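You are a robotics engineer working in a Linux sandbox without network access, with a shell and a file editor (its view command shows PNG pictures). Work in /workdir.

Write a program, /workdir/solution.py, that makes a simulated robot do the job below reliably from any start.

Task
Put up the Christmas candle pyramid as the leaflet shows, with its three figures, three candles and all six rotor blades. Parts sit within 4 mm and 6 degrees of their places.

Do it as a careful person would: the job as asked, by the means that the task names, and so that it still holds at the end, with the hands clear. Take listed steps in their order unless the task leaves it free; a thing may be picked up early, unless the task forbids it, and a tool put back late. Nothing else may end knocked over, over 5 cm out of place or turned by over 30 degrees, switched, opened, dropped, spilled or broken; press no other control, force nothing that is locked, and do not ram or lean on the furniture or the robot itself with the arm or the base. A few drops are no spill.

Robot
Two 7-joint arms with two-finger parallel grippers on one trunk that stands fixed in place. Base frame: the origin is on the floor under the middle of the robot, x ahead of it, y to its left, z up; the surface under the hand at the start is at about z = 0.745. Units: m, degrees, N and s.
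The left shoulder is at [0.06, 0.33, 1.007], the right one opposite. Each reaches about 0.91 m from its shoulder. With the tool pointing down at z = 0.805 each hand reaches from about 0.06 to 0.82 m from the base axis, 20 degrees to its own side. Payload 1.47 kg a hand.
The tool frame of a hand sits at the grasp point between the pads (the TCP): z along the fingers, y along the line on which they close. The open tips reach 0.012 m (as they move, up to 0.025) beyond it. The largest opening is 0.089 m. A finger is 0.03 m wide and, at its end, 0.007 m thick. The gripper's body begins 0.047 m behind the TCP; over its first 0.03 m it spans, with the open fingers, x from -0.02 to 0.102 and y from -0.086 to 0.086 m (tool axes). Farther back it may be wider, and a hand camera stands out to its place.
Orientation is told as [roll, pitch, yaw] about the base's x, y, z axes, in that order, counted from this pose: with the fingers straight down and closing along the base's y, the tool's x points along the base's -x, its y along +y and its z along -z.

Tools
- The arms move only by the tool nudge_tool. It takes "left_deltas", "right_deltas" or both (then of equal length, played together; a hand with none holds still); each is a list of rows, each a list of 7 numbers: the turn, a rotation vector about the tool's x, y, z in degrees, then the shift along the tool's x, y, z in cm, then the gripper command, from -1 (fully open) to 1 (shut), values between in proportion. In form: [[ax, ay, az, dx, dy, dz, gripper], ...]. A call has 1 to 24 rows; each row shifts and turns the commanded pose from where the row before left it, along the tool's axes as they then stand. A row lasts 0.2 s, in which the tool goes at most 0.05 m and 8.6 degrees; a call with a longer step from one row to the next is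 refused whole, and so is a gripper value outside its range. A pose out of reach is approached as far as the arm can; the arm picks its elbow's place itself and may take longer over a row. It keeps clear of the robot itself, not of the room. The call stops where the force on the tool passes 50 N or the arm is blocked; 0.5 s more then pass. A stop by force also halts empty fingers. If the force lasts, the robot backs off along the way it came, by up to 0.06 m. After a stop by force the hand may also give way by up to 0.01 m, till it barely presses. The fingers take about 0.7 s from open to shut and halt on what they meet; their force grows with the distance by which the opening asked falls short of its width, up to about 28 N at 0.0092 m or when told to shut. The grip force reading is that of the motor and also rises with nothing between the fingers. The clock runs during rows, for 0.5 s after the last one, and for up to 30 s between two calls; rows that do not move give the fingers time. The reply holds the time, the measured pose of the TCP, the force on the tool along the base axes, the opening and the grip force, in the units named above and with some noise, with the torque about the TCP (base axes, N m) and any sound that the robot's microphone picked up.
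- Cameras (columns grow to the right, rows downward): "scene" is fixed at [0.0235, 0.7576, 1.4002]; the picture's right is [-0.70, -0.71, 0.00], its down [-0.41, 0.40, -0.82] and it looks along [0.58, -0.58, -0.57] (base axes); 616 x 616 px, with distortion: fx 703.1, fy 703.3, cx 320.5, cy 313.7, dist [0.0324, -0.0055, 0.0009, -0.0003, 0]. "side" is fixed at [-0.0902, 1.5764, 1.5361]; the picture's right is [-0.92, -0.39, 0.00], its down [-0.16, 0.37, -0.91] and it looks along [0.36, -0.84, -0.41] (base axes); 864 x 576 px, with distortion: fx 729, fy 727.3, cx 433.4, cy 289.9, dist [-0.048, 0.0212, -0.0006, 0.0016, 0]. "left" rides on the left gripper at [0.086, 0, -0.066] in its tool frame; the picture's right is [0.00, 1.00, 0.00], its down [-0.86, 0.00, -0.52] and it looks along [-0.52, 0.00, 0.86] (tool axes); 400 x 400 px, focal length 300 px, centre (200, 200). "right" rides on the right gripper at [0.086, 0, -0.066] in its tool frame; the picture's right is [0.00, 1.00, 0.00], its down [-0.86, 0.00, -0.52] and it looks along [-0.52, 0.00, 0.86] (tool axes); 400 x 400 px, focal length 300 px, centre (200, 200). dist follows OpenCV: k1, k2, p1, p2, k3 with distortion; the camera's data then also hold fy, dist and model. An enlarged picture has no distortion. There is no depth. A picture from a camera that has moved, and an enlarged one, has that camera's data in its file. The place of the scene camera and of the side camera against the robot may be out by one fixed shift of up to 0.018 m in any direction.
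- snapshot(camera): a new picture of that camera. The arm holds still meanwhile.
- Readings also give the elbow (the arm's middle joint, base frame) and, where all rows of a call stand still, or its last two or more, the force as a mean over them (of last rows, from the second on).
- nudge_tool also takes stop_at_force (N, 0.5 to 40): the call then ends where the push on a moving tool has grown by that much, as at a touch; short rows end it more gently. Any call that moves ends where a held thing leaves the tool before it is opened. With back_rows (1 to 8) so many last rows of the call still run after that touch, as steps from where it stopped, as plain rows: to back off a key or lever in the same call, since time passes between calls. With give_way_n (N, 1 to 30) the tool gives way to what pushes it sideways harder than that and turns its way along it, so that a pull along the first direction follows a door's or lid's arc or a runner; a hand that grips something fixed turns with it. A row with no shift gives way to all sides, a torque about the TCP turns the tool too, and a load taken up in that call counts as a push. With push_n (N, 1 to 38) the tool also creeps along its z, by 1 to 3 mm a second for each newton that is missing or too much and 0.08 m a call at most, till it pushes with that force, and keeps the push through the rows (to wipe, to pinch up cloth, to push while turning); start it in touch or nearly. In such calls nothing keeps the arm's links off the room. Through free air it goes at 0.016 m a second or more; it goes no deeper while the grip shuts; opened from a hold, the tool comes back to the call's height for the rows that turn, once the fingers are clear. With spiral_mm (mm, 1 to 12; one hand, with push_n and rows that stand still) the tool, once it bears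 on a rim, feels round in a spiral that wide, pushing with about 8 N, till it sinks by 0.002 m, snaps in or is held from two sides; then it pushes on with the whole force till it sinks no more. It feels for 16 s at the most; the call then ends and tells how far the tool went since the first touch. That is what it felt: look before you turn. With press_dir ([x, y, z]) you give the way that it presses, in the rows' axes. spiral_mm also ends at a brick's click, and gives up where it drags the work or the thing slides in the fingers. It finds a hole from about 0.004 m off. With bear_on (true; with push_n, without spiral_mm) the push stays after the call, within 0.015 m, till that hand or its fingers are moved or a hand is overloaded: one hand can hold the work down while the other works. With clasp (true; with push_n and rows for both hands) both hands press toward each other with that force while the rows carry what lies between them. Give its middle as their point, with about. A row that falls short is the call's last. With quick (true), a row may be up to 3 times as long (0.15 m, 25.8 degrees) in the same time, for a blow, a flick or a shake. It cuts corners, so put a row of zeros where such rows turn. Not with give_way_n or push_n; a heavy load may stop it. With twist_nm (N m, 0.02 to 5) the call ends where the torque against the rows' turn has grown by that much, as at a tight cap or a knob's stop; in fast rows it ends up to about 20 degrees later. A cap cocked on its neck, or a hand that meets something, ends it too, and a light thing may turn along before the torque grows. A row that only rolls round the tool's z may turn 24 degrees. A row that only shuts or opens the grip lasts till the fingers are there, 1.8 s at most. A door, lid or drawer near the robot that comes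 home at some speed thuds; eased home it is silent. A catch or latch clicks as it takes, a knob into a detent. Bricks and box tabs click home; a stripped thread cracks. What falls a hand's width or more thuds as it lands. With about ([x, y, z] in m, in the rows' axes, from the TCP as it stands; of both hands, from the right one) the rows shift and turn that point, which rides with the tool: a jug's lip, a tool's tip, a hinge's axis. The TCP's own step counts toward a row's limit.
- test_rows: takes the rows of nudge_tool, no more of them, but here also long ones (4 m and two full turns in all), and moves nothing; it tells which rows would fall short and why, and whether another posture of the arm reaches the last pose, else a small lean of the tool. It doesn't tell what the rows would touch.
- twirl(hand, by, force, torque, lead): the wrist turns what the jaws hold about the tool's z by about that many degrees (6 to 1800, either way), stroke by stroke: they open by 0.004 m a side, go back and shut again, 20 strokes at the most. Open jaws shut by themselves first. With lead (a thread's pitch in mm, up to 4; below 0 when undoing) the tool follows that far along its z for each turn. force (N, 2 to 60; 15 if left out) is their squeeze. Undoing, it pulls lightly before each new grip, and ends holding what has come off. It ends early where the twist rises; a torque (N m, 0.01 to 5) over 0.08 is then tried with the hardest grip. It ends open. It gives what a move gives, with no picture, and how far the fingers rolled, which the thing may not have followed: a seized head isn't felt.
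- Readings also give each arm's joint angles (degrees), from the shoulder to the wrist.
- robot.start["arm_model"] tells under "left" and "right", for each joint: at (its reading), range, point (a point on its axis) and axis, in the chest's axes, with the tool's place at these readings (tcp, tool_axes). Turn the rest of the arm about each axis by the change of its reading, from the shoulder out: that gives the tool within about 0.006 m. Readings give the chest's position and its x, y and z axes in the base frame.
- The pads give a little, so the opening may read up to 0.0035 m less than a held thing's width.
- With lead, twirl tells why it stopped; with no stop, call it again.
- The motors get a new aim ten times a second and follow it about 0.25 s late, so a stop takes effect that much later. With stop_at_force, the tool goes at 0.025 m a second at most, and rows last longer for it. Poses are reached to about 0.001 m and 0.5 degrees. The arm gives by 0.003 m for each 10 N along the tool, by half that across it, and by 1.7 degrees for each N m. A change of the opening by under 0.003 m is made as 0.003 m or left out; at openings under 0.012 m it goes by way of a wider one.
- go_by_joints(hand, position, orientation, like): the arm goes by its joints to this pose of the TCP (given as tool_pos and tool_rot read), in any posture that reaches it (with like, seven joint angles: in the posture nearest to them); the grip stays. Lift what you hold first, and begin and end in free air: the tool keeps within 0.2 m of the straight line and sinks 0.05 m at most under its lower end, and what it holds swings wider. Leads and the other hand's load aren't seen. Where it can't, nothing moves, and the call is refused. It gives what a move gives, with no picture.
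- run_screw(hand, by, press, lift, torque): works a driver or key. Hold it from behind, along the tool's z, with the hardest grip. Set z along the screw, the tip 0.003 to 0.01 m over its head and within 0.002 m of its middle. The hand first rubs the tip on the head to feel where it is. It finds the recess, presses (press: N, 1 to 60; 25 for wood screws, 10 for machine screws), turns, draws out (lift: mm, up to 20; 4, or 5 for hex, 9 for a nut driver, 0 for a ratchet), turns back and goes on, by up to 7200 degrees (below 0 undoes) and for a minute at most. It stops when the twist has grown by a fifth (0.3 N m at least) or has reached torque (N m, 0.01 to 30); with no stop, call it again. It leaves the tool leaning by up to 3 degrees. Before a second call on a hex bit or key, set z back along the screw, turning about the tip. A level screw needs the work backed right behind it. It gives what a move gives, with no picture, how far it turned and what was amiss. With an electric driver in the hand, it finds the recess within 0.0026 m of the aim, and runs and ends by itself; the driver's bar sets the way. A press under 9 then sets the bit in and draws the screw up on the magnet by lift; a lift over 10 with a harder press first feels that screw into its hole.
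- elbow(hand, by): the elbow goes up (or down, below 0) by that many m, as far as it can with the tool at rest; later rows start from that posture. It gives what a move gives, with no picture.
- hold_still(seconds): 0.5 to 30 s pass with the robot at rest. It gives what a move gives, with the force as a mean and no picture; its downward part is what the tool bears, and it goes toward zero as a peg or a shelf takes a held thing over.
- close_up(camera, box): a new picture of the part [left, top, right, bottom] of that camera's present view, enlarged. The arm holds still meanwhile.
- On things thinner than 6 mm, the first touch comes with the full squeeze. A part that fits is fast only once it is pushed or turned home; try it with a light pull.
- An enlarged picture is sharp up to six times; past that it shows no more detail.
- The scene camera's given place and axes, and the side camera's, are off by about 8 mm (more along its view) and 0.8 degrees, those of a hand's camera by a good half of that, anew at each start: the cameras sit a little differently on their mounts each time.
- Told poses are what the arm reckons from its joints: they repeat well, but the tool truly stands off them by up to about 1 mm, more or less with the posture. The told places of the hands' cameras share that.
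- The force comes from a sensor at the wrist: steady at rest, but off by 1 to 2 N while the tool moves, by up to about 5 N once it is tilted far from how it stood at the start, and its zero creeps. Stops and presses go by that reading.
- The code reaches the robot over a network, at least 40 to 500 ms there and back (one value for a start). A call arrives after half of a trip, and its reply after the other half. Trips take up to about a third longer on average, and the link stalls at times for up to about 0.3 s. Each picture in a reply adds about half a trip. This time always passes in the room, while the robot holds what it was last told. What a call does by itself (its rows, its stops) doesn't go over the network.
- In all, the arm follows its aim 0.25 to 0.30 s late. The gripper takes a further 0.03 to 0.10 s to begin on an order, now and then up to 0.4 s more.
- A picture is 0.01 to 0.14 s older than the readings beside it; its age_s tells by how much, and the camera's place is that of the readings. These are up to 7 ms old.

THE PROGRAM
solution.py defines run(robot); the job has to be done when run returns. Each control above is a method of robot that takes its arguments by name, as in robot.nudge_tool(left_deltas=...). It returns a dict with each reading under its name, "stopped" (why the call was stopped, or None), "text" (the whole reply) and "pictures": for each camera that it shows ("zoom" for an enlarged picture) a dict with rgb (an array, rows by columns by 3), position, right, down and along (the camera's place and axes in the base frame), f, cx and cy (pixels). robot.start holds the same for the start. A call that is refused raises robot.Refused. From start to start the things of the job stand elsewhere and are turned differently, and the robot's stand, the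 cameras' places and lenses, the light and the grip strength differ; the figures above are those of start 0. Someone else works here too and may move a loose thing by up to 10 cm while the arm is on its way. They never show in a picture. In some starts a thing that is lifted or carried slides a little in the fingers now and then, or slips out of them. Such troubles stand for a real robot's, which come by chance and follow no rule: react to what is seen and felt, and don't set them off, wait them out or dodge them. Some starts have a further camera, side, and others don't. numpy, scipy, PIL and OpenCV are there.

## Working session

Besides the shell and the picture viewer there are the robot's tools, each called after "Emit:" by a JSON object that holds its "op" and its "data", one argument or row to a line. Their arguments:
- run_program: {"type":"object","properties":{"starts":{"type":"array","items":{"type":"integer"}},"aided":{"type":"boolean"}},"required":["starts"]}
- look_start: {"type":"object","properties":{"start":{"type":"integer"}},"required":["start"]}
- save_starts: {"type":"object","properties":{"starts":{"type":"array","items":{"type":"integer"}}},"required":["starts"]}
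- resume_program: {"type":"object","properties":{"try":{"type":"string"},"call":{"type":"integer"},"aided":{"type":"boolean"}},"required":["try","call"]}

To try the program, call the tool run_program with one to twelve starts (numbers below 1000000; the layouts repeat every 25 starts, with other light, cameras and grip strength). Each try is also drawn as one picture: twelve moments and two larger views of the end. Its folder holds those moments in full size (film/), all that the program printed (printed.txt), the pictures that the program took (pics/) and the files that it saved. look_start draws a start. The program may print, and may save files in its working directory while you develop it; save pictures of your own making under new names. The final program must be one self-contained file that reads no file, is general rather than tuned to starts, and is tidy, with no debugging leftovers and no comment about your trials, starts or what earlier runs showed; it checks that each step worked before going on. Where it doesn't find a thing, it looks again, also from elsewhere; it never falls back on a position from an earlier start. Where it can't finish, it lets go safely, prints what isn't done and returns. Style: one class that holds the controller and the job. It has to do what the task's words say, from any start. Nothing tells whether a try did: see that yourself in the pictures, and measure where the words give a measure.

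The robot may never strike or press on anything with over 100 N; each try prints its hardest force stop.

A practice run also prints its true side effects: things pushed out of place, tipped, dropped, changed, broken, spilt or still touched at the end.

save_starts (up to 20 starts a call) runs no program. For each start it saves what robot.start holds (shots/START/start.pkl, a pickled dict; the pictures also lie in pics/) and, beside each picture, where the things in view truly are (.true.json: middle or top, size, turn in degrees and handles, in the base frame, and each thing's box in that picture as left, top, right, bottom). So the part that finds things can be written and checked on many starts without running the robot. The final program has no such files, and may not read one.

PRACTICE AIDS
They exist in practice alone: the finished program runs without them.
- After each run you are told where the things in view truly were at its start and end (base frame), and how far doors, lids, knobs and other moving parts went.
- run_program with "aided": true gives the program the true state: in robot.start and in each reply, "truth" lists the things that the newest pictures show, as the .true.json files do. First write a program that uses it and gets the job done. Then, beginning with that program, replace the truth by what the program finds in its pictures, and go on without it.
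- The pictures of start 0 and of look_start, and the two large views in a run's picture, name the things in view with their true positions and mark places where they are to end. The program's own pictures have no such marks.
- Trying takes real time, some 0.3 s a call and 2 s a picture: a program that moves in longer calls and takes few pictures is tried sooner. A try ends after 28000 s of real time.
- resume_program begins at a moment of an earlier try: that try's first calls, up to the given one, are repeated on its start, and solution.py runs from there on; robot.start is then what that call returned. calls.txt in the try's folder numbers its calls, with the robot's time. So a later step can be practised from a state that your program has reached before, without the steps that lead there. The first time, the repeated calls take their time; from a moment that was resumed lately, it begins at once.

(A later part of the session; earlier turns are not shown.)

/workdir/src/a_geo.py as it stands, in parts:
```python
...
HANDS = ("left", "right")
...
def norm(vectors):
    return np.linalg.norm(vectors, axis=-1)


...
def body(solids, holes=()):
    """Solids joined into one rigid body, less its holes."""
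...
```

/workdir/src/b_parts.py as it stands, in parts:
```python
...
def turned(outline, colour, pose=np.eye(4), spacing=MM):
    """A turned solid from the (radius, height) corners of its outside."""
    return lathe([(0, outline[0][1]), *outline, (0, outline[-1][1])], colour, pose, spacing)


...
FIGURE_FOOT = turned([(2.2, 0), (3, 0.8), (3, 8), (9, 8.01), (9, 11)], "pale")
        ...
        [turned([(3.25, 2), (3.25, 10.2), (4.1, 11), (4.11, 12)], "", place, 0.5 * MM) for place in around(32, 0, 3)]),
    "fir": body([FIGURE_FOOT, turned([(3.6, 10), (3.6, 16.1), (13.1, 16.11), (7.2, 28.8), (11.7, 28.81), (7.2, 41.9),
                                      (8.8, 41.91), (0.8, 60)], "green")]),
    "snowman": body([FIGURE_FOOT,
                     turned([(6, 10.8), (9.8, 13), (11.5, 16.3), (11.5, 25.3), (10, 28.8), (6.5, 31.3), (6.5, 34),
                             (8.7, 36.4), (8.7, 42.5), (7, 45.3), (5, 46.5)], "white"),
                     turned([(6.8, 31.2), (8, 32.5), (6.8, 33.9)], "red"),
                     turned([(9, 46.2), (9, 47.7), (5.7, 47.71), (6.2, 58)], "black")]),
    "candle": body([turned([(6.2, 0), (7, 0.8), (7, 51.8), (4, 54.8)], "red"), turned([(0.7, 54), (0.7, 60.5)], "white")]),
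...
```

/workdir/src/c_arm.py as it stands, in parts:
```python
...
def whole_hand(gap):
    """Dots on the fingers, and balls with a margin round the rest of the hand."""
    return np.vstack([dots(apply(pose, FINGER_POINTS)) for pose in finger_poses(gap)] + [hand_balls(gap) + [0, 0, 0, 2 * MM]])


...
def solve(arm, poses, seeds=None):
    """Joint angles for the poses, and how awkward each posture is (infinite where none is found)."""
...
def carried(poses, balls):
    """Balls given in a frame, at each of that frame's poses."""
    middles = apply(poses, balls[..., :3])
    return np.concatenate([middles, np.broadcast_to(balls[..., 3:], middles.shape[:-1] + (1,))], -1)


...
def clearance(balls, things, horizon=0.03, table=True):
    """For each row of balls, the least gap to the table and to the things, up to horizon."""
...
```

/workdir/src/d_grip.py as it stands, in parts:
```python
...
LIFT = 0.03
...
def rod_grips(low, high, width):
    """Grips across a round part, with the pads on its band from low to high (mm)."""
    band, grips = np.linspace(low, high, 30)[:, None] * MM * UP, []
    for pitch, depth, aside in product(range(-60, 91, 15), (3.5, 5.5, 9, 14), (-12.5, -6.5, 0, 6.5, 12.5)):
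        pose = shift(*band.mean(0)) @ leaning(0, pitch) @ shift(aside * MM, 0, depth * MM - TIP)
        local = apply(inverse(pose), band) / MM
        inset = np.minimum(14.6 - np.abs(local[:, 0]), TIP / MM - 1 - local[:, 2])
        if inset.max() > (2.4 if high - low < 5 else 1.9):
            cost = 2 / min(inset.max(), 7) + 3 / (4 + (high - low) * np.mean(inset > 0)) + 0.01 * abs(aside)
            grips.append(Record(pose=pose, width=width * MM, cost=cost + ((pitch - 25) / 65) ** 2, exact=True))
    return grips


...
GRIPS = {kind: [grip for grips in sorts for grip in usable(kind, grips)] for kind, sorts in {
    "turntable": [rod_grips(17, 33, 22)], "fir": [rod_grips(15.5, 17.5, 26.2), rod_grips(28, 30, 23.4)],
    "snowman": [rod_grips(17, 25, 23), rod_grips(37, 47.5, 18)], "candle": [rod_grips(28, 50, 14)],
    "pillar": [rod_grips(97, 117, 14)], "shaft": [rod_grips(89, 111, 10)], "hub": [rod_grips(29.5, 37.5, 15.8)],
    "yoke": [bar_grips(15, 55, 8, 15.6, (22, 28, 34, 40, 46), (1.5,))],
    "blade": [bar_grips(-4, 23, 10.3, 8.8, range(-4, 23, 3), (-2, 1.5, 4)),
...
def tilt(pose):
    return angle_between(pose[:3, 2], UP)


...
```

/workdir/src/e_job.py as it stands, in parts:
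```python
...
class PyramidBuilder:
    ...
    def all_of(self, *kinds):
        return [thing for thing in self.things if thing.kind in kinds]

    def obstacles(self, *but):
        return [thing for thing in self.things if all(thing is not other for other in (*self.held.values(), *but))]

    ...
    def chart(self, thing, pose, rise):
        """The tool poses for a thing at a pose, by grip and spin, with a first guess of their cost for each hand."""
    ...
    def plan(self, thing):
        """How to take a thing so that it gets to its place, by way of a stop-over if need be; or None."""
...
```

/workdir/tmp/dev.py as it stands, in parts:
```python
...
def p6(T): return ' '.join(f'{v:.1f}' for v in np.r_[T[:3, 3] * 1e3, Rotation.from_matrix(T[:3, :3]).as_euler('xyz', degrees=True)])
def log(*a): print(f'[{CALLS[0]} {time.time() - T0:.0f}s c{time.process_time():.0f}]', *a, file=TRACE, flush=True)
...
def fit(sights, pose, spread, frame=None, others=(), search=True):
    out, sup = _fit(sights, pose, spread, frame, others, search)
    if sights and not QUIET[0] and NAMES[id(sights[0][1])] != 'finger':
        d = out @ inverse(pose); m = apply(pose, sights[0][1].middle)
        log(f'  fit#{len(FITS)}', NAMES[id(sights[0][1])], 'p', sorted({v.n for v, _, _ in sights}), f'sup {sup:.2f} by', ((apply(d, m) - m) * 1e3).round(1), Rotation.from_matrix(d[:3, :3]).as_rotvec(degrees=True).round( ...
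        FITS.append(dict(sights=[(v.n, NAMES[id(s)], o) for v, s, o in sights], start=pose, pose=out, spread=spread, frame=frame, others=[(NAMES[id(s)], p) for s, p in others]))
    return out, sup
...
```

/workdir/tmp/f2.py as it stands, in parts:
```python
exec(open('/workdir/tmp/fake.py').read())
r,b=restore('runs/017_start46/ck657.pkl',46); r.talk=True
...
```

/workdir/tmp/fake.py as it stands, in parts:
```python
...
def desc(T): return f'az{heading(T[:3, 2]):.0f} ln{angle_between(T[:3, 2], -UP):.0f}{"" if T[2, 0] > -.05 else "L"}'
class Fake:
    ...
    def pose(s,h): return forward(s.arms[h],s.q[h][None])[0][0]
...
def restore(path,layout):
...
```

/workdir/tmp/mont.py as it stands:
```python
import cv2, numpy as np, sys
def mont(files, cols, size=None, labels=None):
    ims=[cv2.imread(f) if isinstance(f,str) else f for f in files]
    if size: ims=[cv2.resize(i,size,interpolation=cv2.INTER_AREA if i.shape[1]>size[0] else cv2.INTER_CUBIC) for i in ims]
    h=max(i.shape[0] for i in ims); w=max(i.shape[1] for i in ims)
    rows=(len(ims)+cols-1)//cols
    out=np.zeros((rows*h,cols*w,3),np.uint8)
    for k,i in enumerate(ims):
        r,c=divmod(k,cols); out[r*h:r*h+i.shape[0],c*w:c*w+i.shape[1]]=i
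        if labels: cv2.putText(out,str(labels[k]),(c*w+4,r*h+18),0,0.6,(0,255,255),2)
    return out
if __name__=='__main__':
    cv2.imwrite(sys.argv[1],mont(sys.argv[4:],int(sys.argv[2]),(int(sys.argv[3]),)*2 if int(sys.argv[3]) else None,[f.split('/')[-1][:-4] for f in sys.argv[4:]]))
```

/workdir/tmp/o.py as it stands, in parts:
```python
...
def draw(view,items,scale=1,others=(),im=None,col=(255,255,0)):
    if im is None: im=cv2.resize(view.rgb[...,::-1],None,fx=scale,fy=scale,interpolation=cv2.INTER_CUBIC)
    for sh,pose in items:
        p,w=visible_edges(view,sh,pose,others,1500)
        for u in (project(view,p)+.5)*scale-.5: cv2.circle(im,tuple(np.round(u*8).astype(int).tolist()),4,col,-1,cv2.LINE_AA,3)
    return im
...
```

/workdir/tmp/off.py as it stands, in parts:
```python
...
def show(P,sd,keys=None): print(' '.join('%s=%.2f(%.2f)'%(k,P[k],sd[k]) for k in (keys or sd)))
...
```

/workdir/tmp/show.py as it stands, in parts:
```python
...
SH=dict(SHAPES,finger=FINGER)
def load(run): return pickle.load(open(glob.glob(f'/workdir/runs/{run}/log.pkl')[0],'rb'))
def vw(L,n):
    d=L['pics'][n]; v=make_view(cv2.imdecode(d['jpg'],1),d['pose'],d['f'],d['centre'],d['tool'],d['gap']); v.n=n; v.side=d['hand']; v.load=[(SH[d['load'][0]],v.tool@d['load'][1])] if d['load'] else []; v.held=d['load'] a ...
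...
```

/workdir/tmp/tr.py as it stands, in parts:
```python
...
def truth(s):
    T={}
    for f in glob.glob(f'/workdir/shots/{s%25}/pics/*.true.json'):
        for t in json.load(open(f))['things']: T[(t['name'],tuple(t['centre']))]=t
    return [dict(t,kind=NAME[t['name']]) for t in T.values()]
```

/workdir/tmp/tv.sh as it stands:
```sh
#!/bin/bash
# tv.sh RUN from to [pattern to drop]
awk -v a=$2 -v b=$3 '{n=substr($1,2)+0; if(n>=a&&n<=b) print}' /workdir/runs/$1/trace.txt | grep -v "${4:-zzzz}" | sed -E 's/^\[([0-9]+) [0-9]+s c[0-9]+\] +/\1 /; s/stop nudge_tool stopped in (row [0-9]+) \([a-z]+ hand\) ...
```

```bash
cd /workdir; ls runs/017_start25/ck*; W=150 tmp/tv.sh 017_start25 165 900 'touch\|fit#\|stop nudge\|detect\|appraise' | tail -32
```

```text
runs/017_start25/ck100.pkl
runs/017_start25/ck116.pkl
runs/017_start25/ck131.pkl
runs/017_start25/ck149.pkl
runs/017_start25/ck163.pkl
runs/017_start25/ck169.pkl
runs/017_start25/ck179.pkl
runs/017_start25/ck190.pkl
runs/017_start25/ck192.pkl
runs/017_start25/ck193.pkl
runs/017_start25/ck194.pkl
runs/017_start25/ck199.pkl
runs/017_start25/ck212.pkl
runs/017_start25/ck233.pkl
runs/017_start25/ck245.pkl
runs/017_start25/ck258.pkl
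runs/017_start25/ck271.pkl
runs/017_start25/ck28.pkl
runs/017_start25/ck284.pkl
runs/017_start25/ck88.pkl
169 LOSE fir
169 SETBACK in check_load : the fir slipped out of the fingers
169 SEARCH ['fir'] 1
179 racks []
179 ENTER [('fir', 0.18, 785, 89, 767, 109)] 
179 TAKE snowman 467.8 -5.2 758.2 -118.8 87.3 63.2 left cost 2.9 w18 az2 lean31 camlow 
190 lifted gap 0.0196 F [ 0.5 0.4 -0.7]
192 REFUSED go_by_joints it found no way there; nothing moved
192 SETBACK in swing : the left arm could not take its way
193 REFUSED go_by_joints it found no way there; nothing moved
193 SETBACK in swing : the left arm could not take its way
194 REFUSED go_by_joints it found no way there; nothing moved
194 SETBACK in swing : the left arm could not take its way
194 PUTDOWN snowman
199 TAKE snowman 466.2 -6.7 759.5 -155.5 84.3 26.1 left cost 5.7 w18 az2 lean65 
212 lifted gap 0.0204 F [ 0.6 0.5 -1.5]
223 insert az-38 lean32 camlow seat 727.6 111.0 766.2 0.0 0.1 -40.6 from -0.2 -0.3 12.5 -0.3 -0.0 -0.3 F [ 0.4 0.3 -0.7]
230 inserted True -0.1 0.8 -0.1 -0.2 -0.1 -0.3 F [-0.9 0.9 2.5]
233 VERIFIED snowman True
233 LOOK AGAIN fir
245 SETBACK in fetch : no grip suits the fir
245 LOOK AGAIN fir
258 SETBACK in fetch : no grip suits the fir
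258 LOOK AGAIN fir
271 SETBACK in fetch : no grip suits the fir
271 LOOK AGAIN fir
284 SETBACK in fetch : no grip suits the fir
284 ENOUGH
284 end
```

```bash
cd /workdir; cat > tmp/f3.py <<'E'
exec(open('/workdir/tmp/fake.py').read())
r,b=restore('runs/017_start25/ck245.pkl',25)
for t in b.things: print(t.kind,p6(t.pose).round(), t.parent and t.parent.kind)
f=[t for t in b.all_of('fir') if t.pose[0,3]>.7][0]; print(f.pose.round(3))
c=b.chart(f,f.pose,LIFT); print(np.isfinite(c.costs).sum((1,2)))
T=c.tools.reshape(-1,4,4); ok=T[:,2,2]<-.2
G=np.repeat(np.arange(len(GRIPS['fir'])),24)
for h in HANDS:
    q,s=solve(b.arms[h],T); good=ok&np.isfinite(s); print(h,good.sum())
    g=clearance(carried(T[good],whole_hand(.0262+.008)),b.obstacles(f),.012); o=np.argsort(-g)[:6]
    for i in o: 
        t=T[good][i]; print('  ',round(g[i]*1e3,1),desc(t),[(x.kind,round(clearance(carried(t,whole_hand(.0342)),[x],.012,False)*1e3,1)) for x in b.obstacles(f) if clearance(carried(t,whole_hand(.0342)),[x],.012,False)<.004], round(clearance(carried(t,whole_hand(.0342)),[],.012)*1e3,1))
E
OMP_NUM_THREADS=1 python3 tmp/f3.py; python3 - <<'E'
import pickle
L=pickle.load(open('/workdir/runs/017_start25/log.pkl','rb')); print(len(L['pics']))
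E
python3 tmp/show.py 017_start25 2 1.5 p-1 p-2
```

```text
plinth [704. 132. 746.  -0.   0.  30.] None
frame tray [609. 418. 745.   0.   0.   1.] None
blade tray [ 601. -125.  746.    0.   -0.   -0.] None
leaflet [827. 158. 746.  -0.   0.   2.] None
blade [ 632. -139.  769.   -1.    2.  -90.] None
blade [567. -18. 767.  -1.   2. -90.] None
blade [ 567. -139.  768.   -0.    2.  -90.] None
blade [633. -18. 767.  -2.   2. -90.] None
shaft [710. 328. 751.  -0.  -0.   1.] None
pillar [709. 448. 752.   0.  -1.   1.] None
pillar [709. 509. 752.   0.  -1.   1.] None
pillar [710. 388. 753.  -0.  -0.   1.] None
turntable [703. 132. 763.   0.  -0.  79.] plinth
hub [521. 336. 752.  -0.  -0. -89.] None
yoke [546. 465. 751.  -0.   0. 120.] None
blade [700. -72. 764. -27.  12.  36.] None
blade [ 711. -202.  765.  -33.   13.   -9.] None
candle [529. -30. 753.  -0.  -0. 113.] None
candle [ 683. -114.  753.    1.    0. -159.] None
candle [625.  13. 747.   0.   0. 126.] None
fir [709. 163. 766.  -0.   0. -86.] turntable
snowman [728. 111. 766.   0.   0. -41.] turntable
fir [ 785.   89.  766. -179.   72.  134.] None
[[ 0.075  0.997  0.001  0.709]
 [-0.997  0.075 -0.001  0.163]
 [-0.001 -0.     1.     0.766]
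 [ 0.     0.     0.     1.   ]]
[1036  276]
left 3996
   12.0 az-101 ln45 [] 12.0
   12.0 az79 ln15L [] 12.0
   12.0 az-101 ln15L [] 12.0
   12.0 az119 ln0 [] 12.0
   12.0 az119 ln0 [] 12.0
   12.0 az119 ln0 [] 12.0
right 1361
   12.0 az64 ln30 [] 12.0
   12.0 az64 ln30 [] 12.0
   12.0 az64 ln30L [] 12.0
   12.0 az64 ln30L [] 12.0
   12.0 az64 ln30 [] 12.0
   12.0 az64 ln30L [] 12.0
57
```

View /workdir/tmp/a.png

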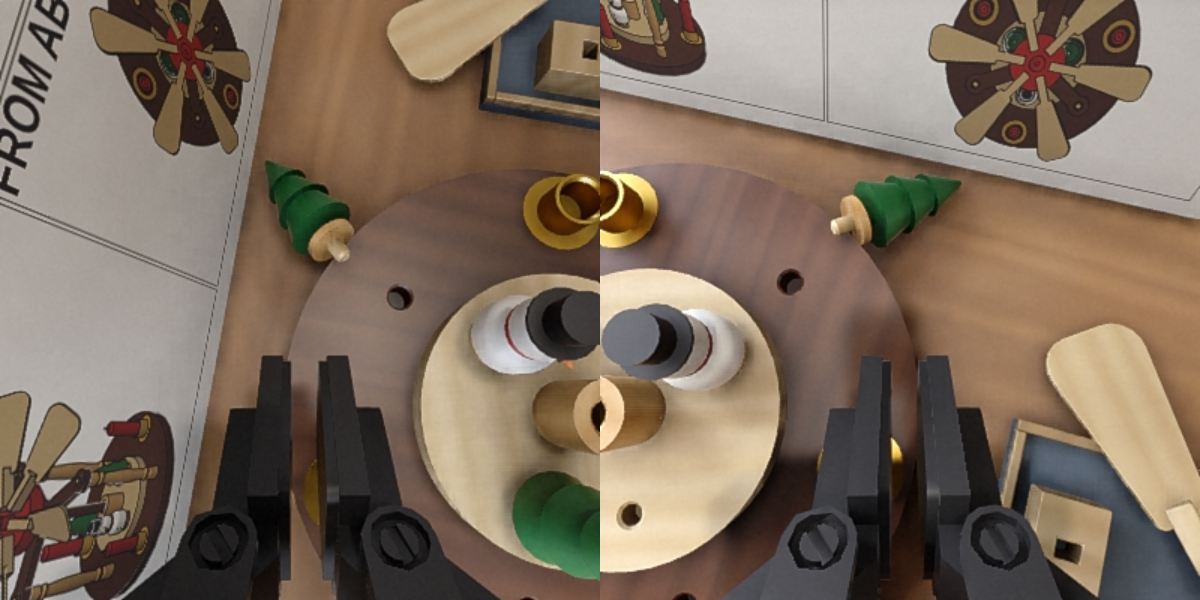

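```bash
cd /workdir; W=170 tmp/tv.sh 017_start27 100 420 'touch\|fit#\|stop nudge\|detect\|appraise' | tail -32; W=170 tmp/tv.sh 017_start27 200 250 | grep -v 'fit#.*turnt.*sup 0.[0-3]' | head -40
```

```text
103 ENTER [('fir', 0.09, 444, -268, 755, 92)] 
103 TAKE turntable 602.9 249.0 751.1 0.6 0.5 -67.5 right cost 0.9 w22 az53 lean31 
117 lifted gap 0.0213 F [ 0.5 0.2 -0.6]
126 insert az29 lean30 seat 688.5 55.2 761.5 0.0 -0.0 -89.9 from 0.2 -0.4 13.0 0.0 -0.1 -0.2 F [ 0.4 0.1 -0.5]
128 inserted True 0.2 0.3 0.5 0.0 -0.1 -0.2 F [0.6 0.3 0.3]
131 VERIFIED turntable True
131 TAKE fir 496.4 -397.4 760.6 -107.4 70.7 -123.1 right cost 4.3 w23 az163 lean21 camlow 
142 lifted gap 0.024 F [ 0. -0.1 0. ]
152 insert az93 lean75 seat 688.4 24.2 765.7 -0.1 -0.4 74.4 from -0.2 -0.4 12.0 0.2 -0.1 -0.2 F [0.3 0.1 0.3]
154 inserted True 0.4 -0.4 -1.0 0.1 -0.1 -0.2 F [0.5 0.1 1.3]
157 VERIFIED fir True
157 TAKE snowman 465.8 -65.0 758.5 -103.0 57.1 -8.6 right cost 3.2 w18 az-88 lean37 camlow 
170 lifted gap 0.02 F [ 0. -0.2 0.4]
182 insert az16 lean59 seat 661.4 71.1 764.3 -0.0 -0.4 -14.6 from 0.4 0.3 11.9 0.3 0.1 0.2 F [ 0.6 -0.2 -0.2]
222 inserted False 1.1 -0.6 22.6 0.0 -0.0 0.2 F [ 0.9 -0.1 -0.1]
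222 SETBACK in place : the snowman did not go in
229 insert az20 lean61 seat 660.6 69.1 765.2 -0.1 -0.4 -11.4 from 0.4 -0.4 11.4 0.2 0.1 0.1 F [ 1.1 -0.1 -0.1]
301 inserted False -1.3 -0.3 22.8 0.0 -0.1 -0.1 F [1. 0.1 0.5]
301 SETBACK in place : the snowman did not go in
308 insert az22 lean63 seat 660.3 68.5 764.9 0.0 -0.3 -9.4 from 2.4 1.4 11.6 0.0 0.0 0.2 F [ 1. -0.1 0.8]
417 inserted False 0.1 2.6 23.8 -0.0 0.0 0.1 F [ 0.9 -0.2 0. ]
417 SETBACK in place : the snowman did not go in
417 PUTDOWN snowman
419 stop go_by_joints stopped (right hand): the held thing left the tool; the commanded pose [[0.1, 0.4, 0.1]]
419 LOSE snowman
419 SETBACK in check_load : the snowman slipped out of the fingers
419 SEARCH ['snowman'] 1
201 touch row 12 [[0.8, -0.1, 0.9]]
203 touch row 7 [[0.4, -0.2, 0.9]]
205 touch row 8 [[0.6, -0.2, 0.8]]
209 touch row 6 [[0.7, 0.0, -0.2]]
212 touch row 12 [[1.5, -0.4, 0.6]]
214 touch row 7 [[1.1, -0.4, 1.0]]
216 touch row 8 [[1.4, -0.1, 0.7]]
220 touch row 5 [[1.1, -0.2, -0.1]]
222 inserted False 1.1 -0.6 22.6 0.0 -0.0 0.2 F [ 0.9 -0.1 -0.1]
222 SETBACK in place : the snowman did not go in
224 fit#41 snowman p [42] sup 0.74 by [-0.7 -0.3 -0.1] [-0.2 0.4 0.2] -> 607.6 90.5 806.9 -1.6 1.0 -0.7
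224 fit#42 snowman p [42] sup 0.77 by [-1.2 -0.6 1.4] [-0.2 0.5 0.2] -> 607.1 90.3 808.5 -1.6 1.0 -0.7
224 fit#44 turntable p [42] sup 0.40 by [-0.3 -0.4 1.5] [ 0.1 -0.1 1.4] -> 689.0 54.9 763.0 0.4 0.3 -128.2
224 fit#45 turntable p [42] sup 0.44 by [-0.3 -0.3 1.4] [ 0. -0.1 -5. ] -> 689.0 55.0 762.9 0.4 0.0 -114.6
224 fit#46 turntable p [42] sup 0.69 by [-0.2 -0.3 1.4] [-0.1 0. 2.4] -> 689.1 54.9 762.9 0.3 -0.2 -87.2
224 fit#47 turntable p [42] sup 0.41 by [-0.3 -0.3 1.4] [ 0. -0. 6.1] -> 689.0 55.0 762.9 0.3 -0.2 -63.5
226 fit#50 turntable p [42, 43] sup 0.81 by [ 0. -0.2 -0.3] [ 0. -0.1 0.5] -> 689.1 54.7 762.6 0.5 -0.2 -86.8
228 fit#51 snowman p [44] sup 0.65 by [-1. -0.1 0.2] [0.3 0.8 0.4] -> 661.2 69.7 781.0 0.4 -0.1 -11.8
228 fit#52 snowman p [44] sup 0.77 by [-1.3 -0.2 1.7] [0.4 0.5 0.5] -> 661.0 69.7 782.6 0.7 -0.4 -11.7
228 fit#53 turntable p [42, 43, 44] sup 0.81 by [ 0.2 0.2 -0.2] [0. 0.1 0.4] -> 689.3 54.9 762.4 0.3 -0.1 -86.4
229 insert az20 lean61 seat 660.6 69.1 765.2 -0.1 -0.4 -11.4 from 0.4 -0.4 11.4 0.2 0.1 0.1 F [ 1.1 -0.1 -0.1]
232 touch row 6 [[1.0, 0.2, -0.1]]
235 touch row 12 [[0.8, -0.2, 1.0]]
237 touch row 8 [[1.2, -0.2, 0.7]]
239 touch row 8 [[1.1, 0.1, 0.9]]
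243 touch row 5 [[0.2, 0.3, 0.2]]
246 touch row 11 [[1.2, -0.3, 0.9]]
248 touch row 6 [[1.2, -0.3, 1.0]]
250 touch row 8 [[1.4, 0.0, 0.8]]
```

```bash
cd /workdir; for s in 25 27 45 46; do echo "== $s"; grep -E 'fit#[0-9]+ (plinth|turntable|shaft|hub|pillar|candle|yoke|fir|snowman) p \[[0-9]+, [0-9]+\] ' runs/017_start$s/trace.txt | sed -E 's/.*fit#[0-9]+ ([a-z]+) p .*sup ([0-9.]+).*-> [-0-9.]+ [-0-9.]+ ([-0-9.]+) ([-0-9.]+) ([-0-9.]+).*/\1 \3/' | awk '{a[$1]=a[$1]" "$2} END{for(k in a) print k":"a[k]}'; grep calibrate runs/017_start$s/trace.txt | cut -d' ' -f4-; done
```

```text
== 25
snowman: 759.4 759.3
fir: 768.4 759.4 765.8 765.6 766.1 766.2
plinth: 746.0
turntable: 751.4 762.9 762.8
calibrate right 0.79 0.9 1.9 -0.3 0.1 -0.3 0.1
calibrate left 0.83 4.0 1.8 -3.5 0.5 -0.2 0.2
== 27
snowman: 757.9
fir: 758.2 759.0
plinth: 743.5
turntable: 750.2 762.7 762.3 762.6 762.5
calibrate right 0.79 -0.1 -2.4 -1.8 -0.3 -0.1 0.4
calibrate left 0.81 -2.0 -1.0 -3.9 -0.2 -0.0 0.6
== 45
yoke: 751.2 750.8
snowman: 744.4 765.4
fir: 754.2 765.1 754.5
pillar: 751.3 750.6 751.4
shaft: 751.0 777.0
hub: 751.3 889.3 890.4 889.3
plinth: 745.4 745.0 745.0 745.1 745.1 745.3 745.2 744.5 744.7
turntable: 751.4 763.2 763.1 763.3 763.2
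candle: 751.0 750.6 750.9
calibrate right 0.8 9.5 1.0 -3.5 -0.1 0.3 0.1
calibrate left 0.78 1.2 -0.2 -2.0 -0.1 -0.4 -0.3
== 46
yoke: 750.6
snowman: 751.8 751.4 751.7 764.3
fir: 754.2 754.5 763.6
pillar: 750.8 750.6 750.6
shaft: 749.8 776.0
hub: 750.9 888.6 889.4
plinth: 745.3 744.7 744.5 744.8 745.1 744.9 744.7 744.8 743.6
turntable: 751.3 762.6 762.2 762.8 763.1
candle: 750.5 744.9 744.6
calibrate right 0.86 -2.2 3.8 -2.5 -0.4 0.6 -0.2
calibrate left 0.78 -1.6 -1.1 3.3 0.4 -0.0 0.4
```

```bash
cd /workdir; for s in 25 27 45 46; do grep -B2 -A3 -E 'LOOK AGAIN' runs/017_start$s/trace.txt | grep -v 'stop nudge' | cut -c1-150 | head -12; done; echo; for s in 45 46; do grep -B1 VERIFIED runs/017_start$s/trace.txt | grep 'fit#' | sed -E 's/.*fit#[0-9]+ //; s/->.*//' ; done
```

```text
[233 811s c160]   fit#54 snowman p [48] sup 0.44 by [-1.2  1.6  1.2] [-2.8 -2.5 -0. ] -> 727.6 111.2 767.4 -0.5 -3.7 -40.6
[233 811s c160]   VERIFIED snowman True
[233 812s c160] LOOK AGAIN fir
[245 832s c161]   fit#55 fir p [49, 50] sup 0.71 by [ 0.6 -0.  -1.1] [-0.9 -0.8 -0.2] -> 785.1 89.3 765.8 -179.2 71.9 134.0
[245 832s c161] SETBACK in fetch : no grip suits the fir
[245 832s c162] LOOK AGAIN fir
[258 856s c163]   fit#56 fir p [51, 52] sup 0.72 by [-0.3  0.  -0.1] [-0.   0.   0.1] -> 784.8 89.3 765.6 -179.2 71.9 134.1
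[258 856s c163] SETBACK in fetch : no grip suits the fir
[258 856s c163] LOOK AGAIN fir
[271 882s c164]   fit#57 fir p [53, 54] sup 0.72 by [ 0.  -0.   0.4] [ 0.1  0.1 -0. ] -> 784.8 89.3 766.1 -179.3 71.8 134.1
[271 882s c164] SETBACK in fetch : no grip suits the fir
[271 882s c164] LOOK AGAIN fir
[145 621s c137]   inserted True -0.1 -0.1 -0.2 -0.3 -0.2 -0.2 F [-0.3  1.2  0.5]
[148 624s c137]   fit#25 fir p [34] sup 0.80 by [-0.3  0.   3. ] [ 0.   0.1 -0. ] -> 630.9 123.9 769.3 0.1 0.0 -61.6
[148 624s c137] LOOK AGAIN fir
[165 644s c138]   fit#26 fir p [35, 36] sup 0.75 by [ 0.8 -0.8 -4.2] [-0.9  0.4 -0. ] -> 631.5 122.6 765.1 -0.7 -0.5 -61.6
[165 644s c138]   VERIFIED fir True
[165 645s c139] TAKE fir 496.9 -278.6 750.9 0.9 0.1 -0.1 left cost 1.4 w23 az-74 lean14 
--
[216 770s c146]   inserted True 0.6 -0.4 -0.8 -0.2 -0.1 0.0 F [-0.1  0.7  1.2]
[219 774s c146]   fit#58 snowman p [48] sup 0.51 by [ 1.  -0.5  4.5] [ 0.8  1.4 -0. ] -> 577.7 109.4 771.1 -1.4 0.8 -91.7
[219 774s c146] LOOK AGAIN snowman
[234 795s c147]   fit#59 snowman p [49, 50] sup 0.66 by [-0.9  0.7 -5.6] [ 0.5 -1.6 -0.1] -> 577.6 110.4 765.4 0.2 1.4 -91.7
[234 795s c147]   VERIFIED snowman True
[216 736s c144]   inserted True 0.3 -0.3 0.9 -0.3 0.1 0.1 F [-0.1 -0.4  1.2]
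[219 742s c144]   fit#45 fir p [44] sup 0.88 by [ 0.5 -0.5  3.9] [-0.4  0.1  0. ] -> 664.3 137.1 768.8 -0.1 0.2 -0.7
[219 742s c144] LOOK AGAIN fir
[235 772s c145]   fit#46 fir p [45, 46] sup 0.76 by [-0.3  1.7 -5.2] [0.7 1.2 0. ] -> 663.3 139.1 763.6 0.5 1.3 -0.7
[235 772s c145]   VERIFIED fir True
[235 772s c145] TAKE snowman 498.5 -64.2 751.4 -0.9 -0.8 -0.1 left cost 1.4 w18 az-131 lean15 
--
[261 816s c149]   inserted True -0.0 -0.0 -1.4 0.2 -0.2 0.1 F [-0.3 -0.5  1.2]
[264 820s c149]   fit#62 snowman p [52] sup 0.50 by [ 1.4 -1.   5.1] [ 1.4  1.7 -0.1] -> 625.4 177.2 771.0 1.5 -1.6 104.6
[264 820s c149] LOOK AGAIN snowman
[279 845s c149]   fit#63 snowman p [53, 54] sup 0.76 by [-1.2  0.9 -6.7] [-0.1 -1.7 -0.1] -> 625.1 178.1 764.3 -0.1 -1.0 104.5
[279 845s c149]   VERIFIED snowman True

turntable p [28] sup 0.54 by [ 0.1 -0.1  0.5] [ 0.  -0.1 -0.1] 
fir p [35, 36] sup 0.75 by [ 0.8 -0.8 -4.2] [-0.9  0.4 -0. ] 
fir p [42] sup 0.88 by [ 0.  -0.2  2.9] [-0.3  0.  -0. ] 
snowman p [49, 50] sup 0.66 by [-0.9  0.7 -5.6] [ 0.5 -1.6 -0.1] 
candle p [56] sup 0.92 by [0.4 0.5 0.9] [-0.3 -0.1  0.1] 
candle p [62] sup 0.86 by [ 0.3 -0.3  0.1] [0.2 0.1 0.2] 
candle p [71] sup 0.92 by [-0.2 -0.2  0.1] [-0.2 -0.2 -0. ] 
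pillar p [77] sup 0.68 by [ 0.4  0.1 -0.4] [-0.   0.1  0.1] 
pillar p [83] sup 0.68 by [ 0.1 -0.4 -0. ] [0.  0.2 0.1] 
pillar p [89] sup 0.73 by [-0.1 -0.1 -0.1] [-0.   0.1  0. ] 
shaft p [95] sup 0.90 by [ 0.5 -0.   0.3] [-0.   0.4  0.1] 
yoke p [107] sup 0.67 by [ 0.3 -0.4 -1.1] [-0.  -0.1 -0. ] 
hub p [113] sup 0.78 by [-0.5  0.5 -0. ] [ 0.  -0.2  0.3] 
blade p [119] sup 0.87 by [ 0.5 -0.4 -5.2] [-2.   5.6 -0.7] 
blade p [129] sup 0.64 by [ 0.  -0.3 -2.5] [ 2.5 -1.6  0.2] 
turntable p [28] sup 0.85 by [-0.3 -0.1  0.3] [-0.1 -0.2 -6.5] 
fir p [34] sup 0.68 by [0.3 0.7 2.6] [-0.3 -0.1 -0. ] 
fir p [45, 46] sup 0.76 by [-0.3  1.7 -5.2] [0.7 1.2 0. ] 
snowman p [53, 54] sup 0.76 by [-1.2  0.9 -6.7] [-0.1 -1.7 -0.1] 
candle p [60] sup 0.89 by [ 0.2 -0.   1.2] [-0.1  0.  -0.2] 
candle p [66] sup 0.89 by [ 0.3 -0.   1. ] [ 0.3 -0.1  0.1] 
candle p [75] sup 0.86 by [-0.1 -0.2  0. ] [0.3 0.2 0.1] 
pillar p [81] sup 0.72 by [-0.2  0.3  0. ] [ 0.  -0.1  0.1] 
pillar p [87] sup 0.69 by [0.  0.4 0. ] [-0.  -0.1  0.1] 
pillar p [93] sup 0.67 by [-0.   0.1 -0.3] [-0.  -0.2 -0.1] 
shaft p [99] sup 0.89 by [ 0.2 -0.2  0.1] [0.1 0.2 0. ] 
yoke p [105] sup 0.67 by [ 0.   0.3 -0.1] [-0.  -0.2  0. ] 
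hub p [111] sup 0.76 by [-0.1  0.1  0.8] [-0.1  0.1  0.1] 
blade p [117] sup 0.90 by [ 0.2 -0.3 -3.1] [ 3.6 -1.6  0.4] 
blade p [123] sup 0.86 by [-0.3  0.4 -2.8] [-1.4 -3.2 -0.5] 
```

```bash
cd /workdir; cat > tmp/v3.py <<'E'
exec(open('tmp/show.py').read().split("if __name__")[0])
ims=[]
for run,k in (('017_start45',25),('017_start46',45),('017_start45',58),('017_start46',62)):
    L=load(run); F=L['fits'][k]; n,s,_=F['sights'][0]; v=vw(L,n)
    pose,sup=fit([(v,SH[s],np.eye(4))],F['start'],(1.5,1.5,.01,.01,.01,.01),F['start'],[(SH[a],b) for a,b in F['others']])
    print(run,s,sup,v.f,p6(pose))
    ims.append(draw(v,[(SH[s],pose)],2.2))
cv2.imwrite('tmp/a.png',mont(ims,2))
E
OMP_NUM_THREADS=1 python3 tmp/v3.py
```

```text
017_start45 fir 0.39982465 1520.2 [631.61 124.23 766.26   0.21  -0.04 -61.56]
017_start46 fir 0.3337335 1580.2 [664.07 138.05 764.93   0.28   0.11  -0.74]
017_start45 snowman 0.4220233 1482.6 [577.68 109.35 766.5    0.01   0.07 -91.64]
017_start46 snowman 0.48145336 1501.2 [625.67 176.93 765.93   0.22   0.25 104.69]
```

View /workdir/tmp/a.png

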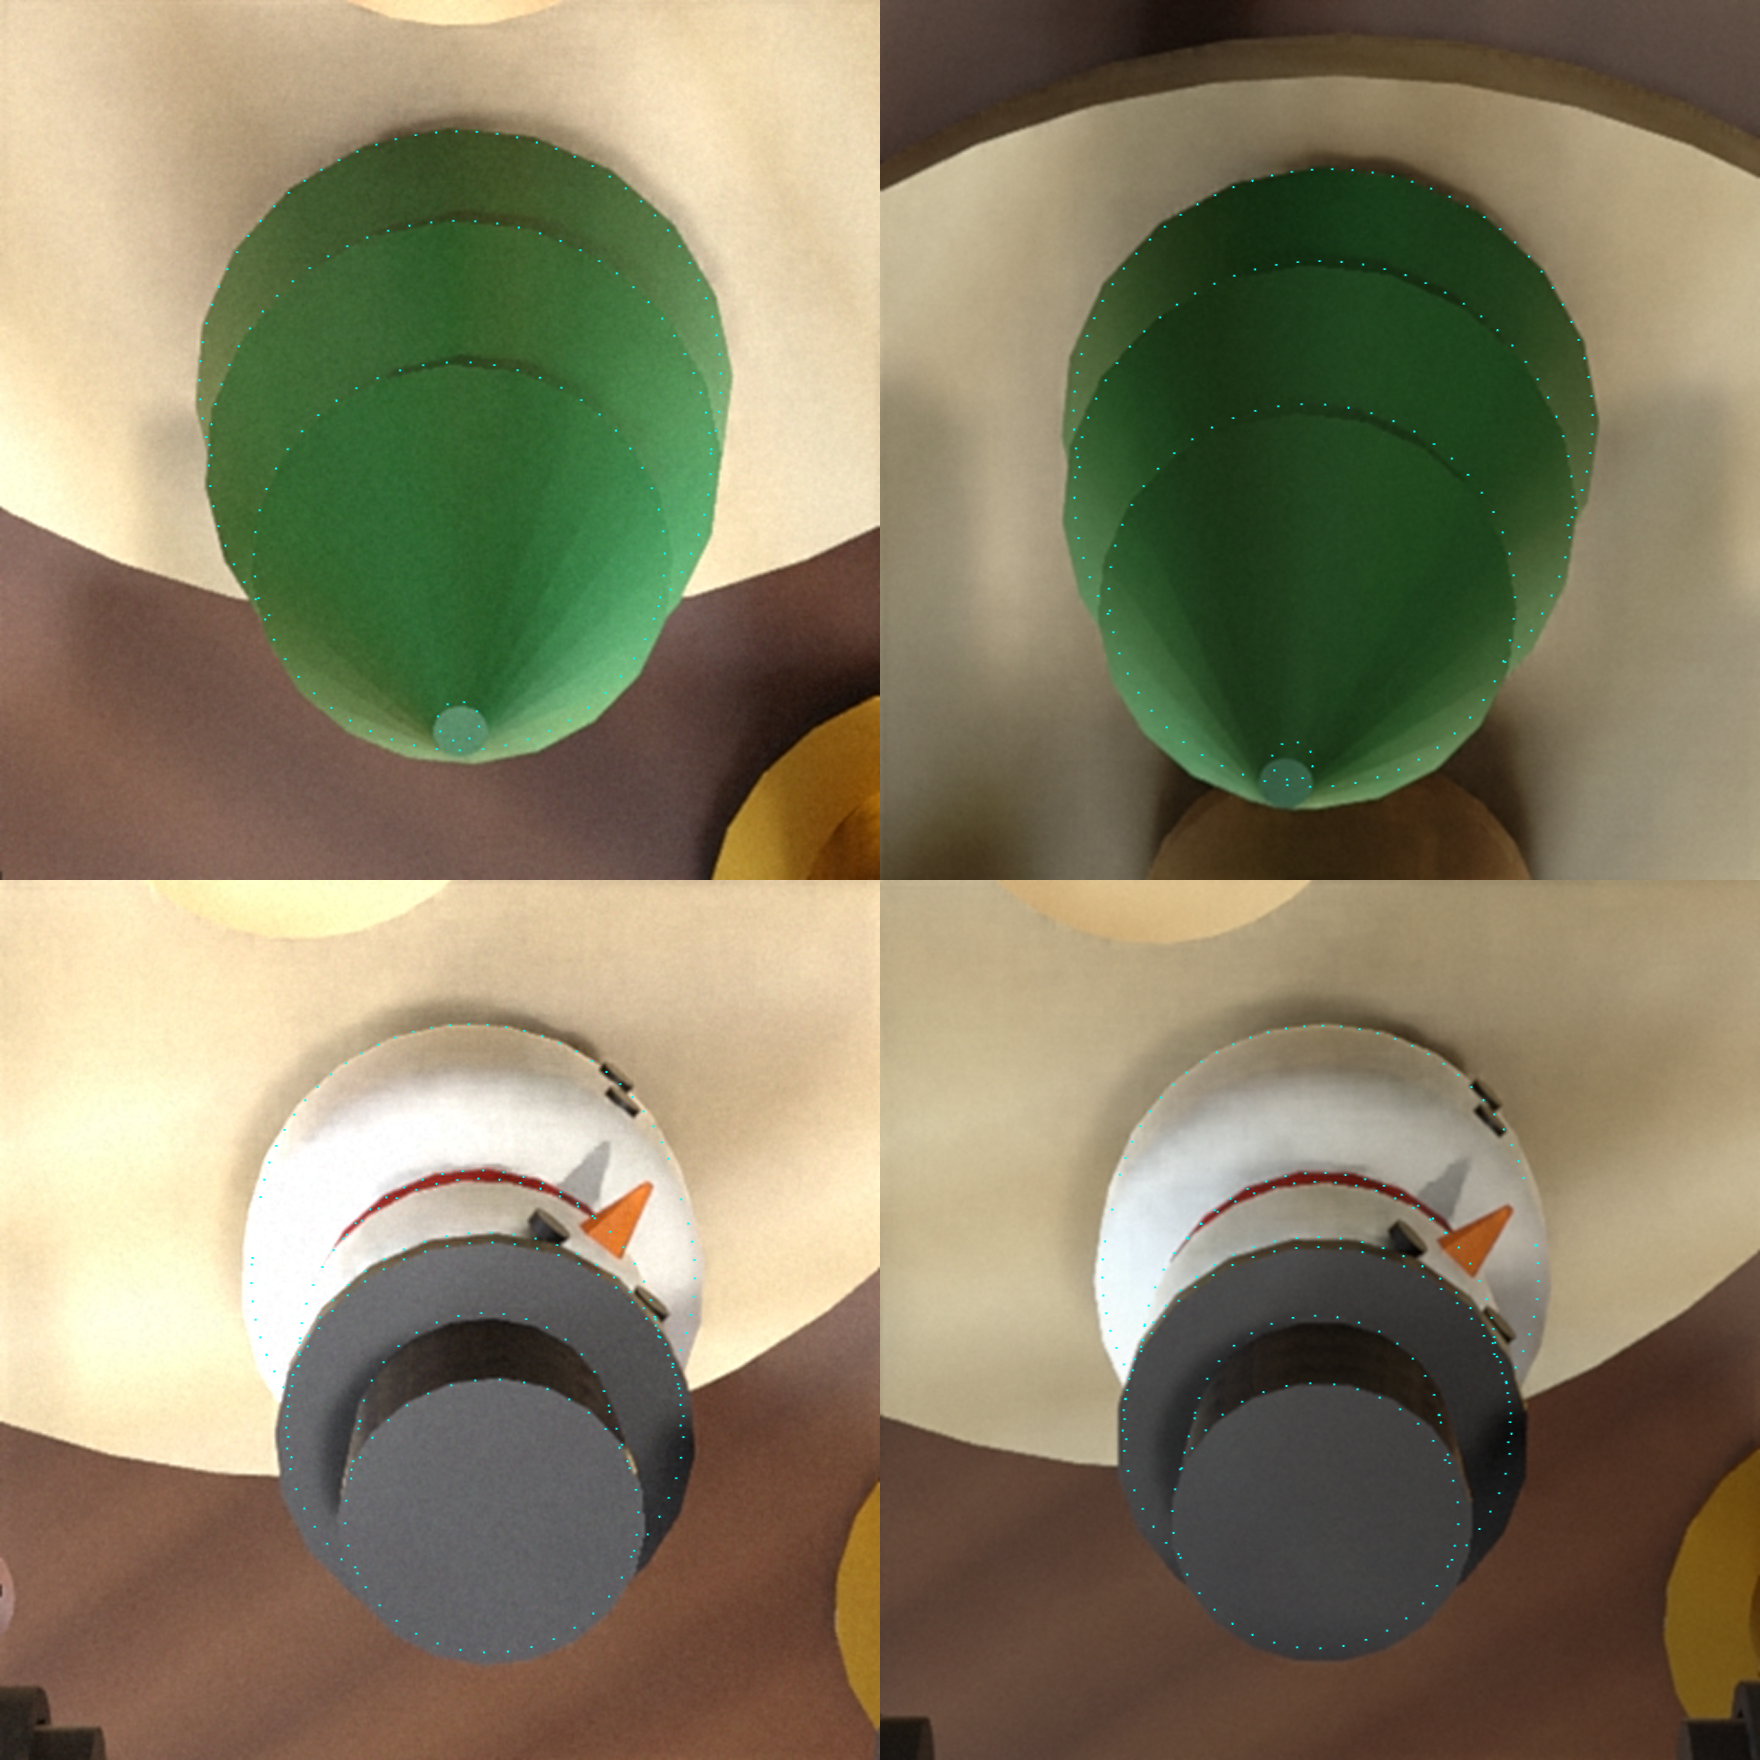

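```bash
cd /workdir; python3 - <<'E'
exec(open('tmp/o.py').read())
for t in truth(20):
    if t['kind'] in('fir','snowman','candle'): print({k:v for k,v in t.items() if k not in('box',)})
E
cat > tmp/v4.py <<'E'
exec(open('tmp/show.py').read().split("if __name__")[0])
kind=sys.argv[1]
def model(kind,p):
    if kind=='fir': return body([FIGURE_FOOT,turned([(3.6,10),(3.6,p[0]),(p[1],p[0]+.01),(p[2],p[3]),(p[4],p[3]+.01),(p[5],p[6]),(p[7],p[6]+.01),(p[8],p[9])],'green')])
    return body([FIGURE_FOOT,turned([(6,10.8),(p[0],13),(p[1],p[2]),(p[1],p[3]),(p[4],28.8),(6.5,31.3),(6.5,34),(p[5],36.4),(p[5],p[6]),(7,45.3),(5,46.5)],'white'),
        turned([(6.8,31.2),(p[7],32.5),(6.8,33.9)],'red'),turned([(p[8],p[9]-1.5),(p[8],p[9]),(p[10],p[9]+.01),(p[11],p[12])],'black')])
P=dict(fir=[16.1,13.45,7.2,28.8,12,7.2,41.9,9.15,.9,60],snowman=[10,11.95,16.3,25.3,10.3,9,42.5,8.2,9.45,47.7,5.9,6.45,58])[kind]
cases=[]
for run in ('017_start25','017_start27','017_start45','017_start46'):
    L=load(run)
    for F in L['fits']:
        ns=[s[0] for s in F['sights']]
        if F['sights'][0][1]!=kind: continue
        vs=[vw(L,n) for n in ns]
        if vs[-1].f<500 or vs[-1].held: continue
        oth=[(SH[a],b) for a,b in F['others'] if norm((b-F['pose'])[:3,3])<.08]
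        if len(ns)==1:
            T=F['start'].copy(); T[2,3]=.766; cases.append([vs,T,(1.5,1.5,.05,1,1,.01),oth])
        else:
            T=F['pose'].copy(); sp=(2,2,2,3,3,3)
            if tilt(T)<4 and abs(T[2,3]-.751)<.004: T[2,3]=.7513; sp=(2,2,.05,2,2,.01)
            cases.append([vs,T,sp,oth])
print(len(cases))
def score(p,search=False,show=False):
    sh=model(kind,p); out=[]
    for c in cases:
        T,s=fit([(v,sh,np.eye(4)) for v in c[0]],c[1],c[2],others=c[3],search=search); out.append(s)
        if search: c[1]=T
    if show: print(np.round(out,2),np.round(p,2).tolist(),flush=True)
    return np.mean(out)
best=score(P,True,True)
for step in (.3,.15):
    for i in range(len(P)):
        for d in (step,-step):
            d*=2 if P[i]>14 else 1; moved=False
            while True:
                Q=list(P); Q[i]+=d; s=score(Q)
                if s<=best+.001: break
                P,best,moved=Q,s,True
            if moved: break
    score(P,True,True); best=score(P)
E
(OMP_NUM_THREADS=1 python3 tmp/v4.py fir > tmp/fir.txt &  OMP_NUM_THREADS=1 python3 tmp/v4.py snowman > tmp/snow.txt; wait); cat tmp/fir.txt tmp/snow.txt
```

```text
14
[0.7  0.72 0.65 0.67 0.69 0.71 0.75 0.72 0.69 0.78 0.69 0.57 0.68 0.67] [16.1, 13.45, 7.2, 28.8, 12.0, 7.2, 41.9, 9.15, 0.9, 60.0]
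[0.68 0.66 0.63 0.66 0.75 0.68 0.72 0.79 0.7  0.84 0.71 0.63 0.7  0.78] [16.1, 13.45, 6.9, 28.8, 12.0, 6.9, 41.3, 9.15, 0.6, 60.0]
[0.68 0.68 0.62 0.65 0.77 0.68 0.72 0.79 0.7  0.84 0.71 0.63 0.7  0.79] [16.1, 13.45, 6.9, 28.8, 12.0, 6.9, 41.3, 9.15, 0.6, 60.0]
10
[0.73 0.61 0.53 0.71 0.72 0.67 0.7  0.67 0.67 0.7 ] [10.0, 11.95, 16.3, 25.3, 10.3, 9.0, 42.5, 8.2, 9.45, 47.7, 5.9, 6.45, 58.0]
[0.8  0.69 0.74 0.82 0.8  0.77 0.79 0.79 0.79 0.86] [10.0, 11.95, 16.3, 25.9, 10.3, 9.0, 46.7, 8.5, 9.45, 48.3, 5.9, 6.45, 58.0]
[0.82 0.69 0.74 0.82 0.8  0.78 0.79 0.8  0.79 0.86] [10.0, 11.95, 16.3, 25.9, 10.45, 9.0, 46.7, 8.5, 9.45, 48.3, 5.9, 6.45, 58.0]Traceback (most recent call last):
  File "<stdin>", line 2, in <module>
NameError: name 'truth' is not defined
```

```bash
cd /workdir; cp -r src tmp/src_017; python3 - <<'E'
import re
def sub(path, old, new):
    s=open(path).read(); assert s.count(old)==1,(old,s.count(old)); open(path,'w').write(s.replace(old,new))
sub('src/b_parts.py','''(3.6, 16.1), (13.1, 16.11), (7.2, 28.8), (11.7, 28.81), (7.2, 41.9),
                                      (8.8, 41.91), (0.8, 60)]''','''(3.6, 16.1), (13.45, 16.11), (7, 28.8), (12, 28.81), (7, 41.5),
                                      (9.15, 41.51), (0.8, 60)]''')
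sub('src/b_parts.py','''[(6, 10.8), (9.8, 13), (11.5, 16.3), (11.5, 25.3), (10, 28.8), (6.5, 31.3), (6.5, 34),
                             (8.7, 36.4), (8.7, 42.5), (7, 45.3), (5, 46.5)], "white"),
                     turned([(6.8, 31.2), (8, 32.5), (6.8, 33.9)], "red"),
                     turned([(9, 46.2), (9, 47.7), (5.7, 47.71), (6.2, 58)], "black")]),''','''[(6, 10.8), (10, 13), (11.95, 16.3), (11.95, 25.8), (10.4, 28.8), (6.5, 31.3), (6.5, 34),
                             (9, 36.4), (9, 43), (7.3, 45.8), (5, 47)], "white"),
                     turned([(6.8, 31.2), (8.4, 32.5), (6.8, 33.9)], "red"),
                     turned([(9.45, 46.7), (9.45, 48.2), (5.9, 48.21), (6.45, 58)], "black")]),''')
sub('src/d_grip.py','[rod_grips(15.5, 17.5, 26.2), rod_grips(28, 30, 23.4)]','[rod_grips(15.5, 17.5, 26.9), rod_grips(28, 30, 24)]')
sub('src/d_grip.py','[rod_grips(17, 25, 23), rod_grips(37, 47.5, 18)]','[rod_grips(17, 25, 24), rod_grips(37, 47.5, 20)]')
sub('src/d_grip.py','product(range(-60, 91, 15), (3.5','product(range(-135, 136, 15), (3.5')
sub('src/d_grip.py','cost=cost + ((pitch - 25) / 65) ** 2, exact=True','cost=cost + min(((pitch - 25) / 65) ** 2, 2), exact=True')
E
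cat > tmp/g1.py <<'E'
exec(open('/workdir/tmp/fake.py').read())
print({k:len(v) for k,v in GRIPS.items()})
r,b=restore('runs/017_start25/ck245.pkl',25)
f=[t for t in b.all_of('fir') if not t.parent][0]
t=time.time(); p=b.plan(f); print(time.time()-t, p and (p.cost,p.hand,desc(f.pose@p.grip),p.width,p.stop is not None and p6(p.stop)))
E
time OMP_NUM_THREADS=1 python3 tmp/g1.py
```

```text
{'turntable': 129, 'fir': 565, 'snowman': 588, 'candle': 380, 'pillar': 374, 'shaft': 379, 'hub': 206, 'yoke': 29, 'blade': 424}
1.9043655395507812 (np.float64(11.270840406410656), 'left', 'az-47 ln27', 0.0269, array([608.24, 396.81, 765.54, 180.  ,  86.  ,  90.  ]))
real	0m4.041s
user	0m3.839s
sys	0m0.200s
```

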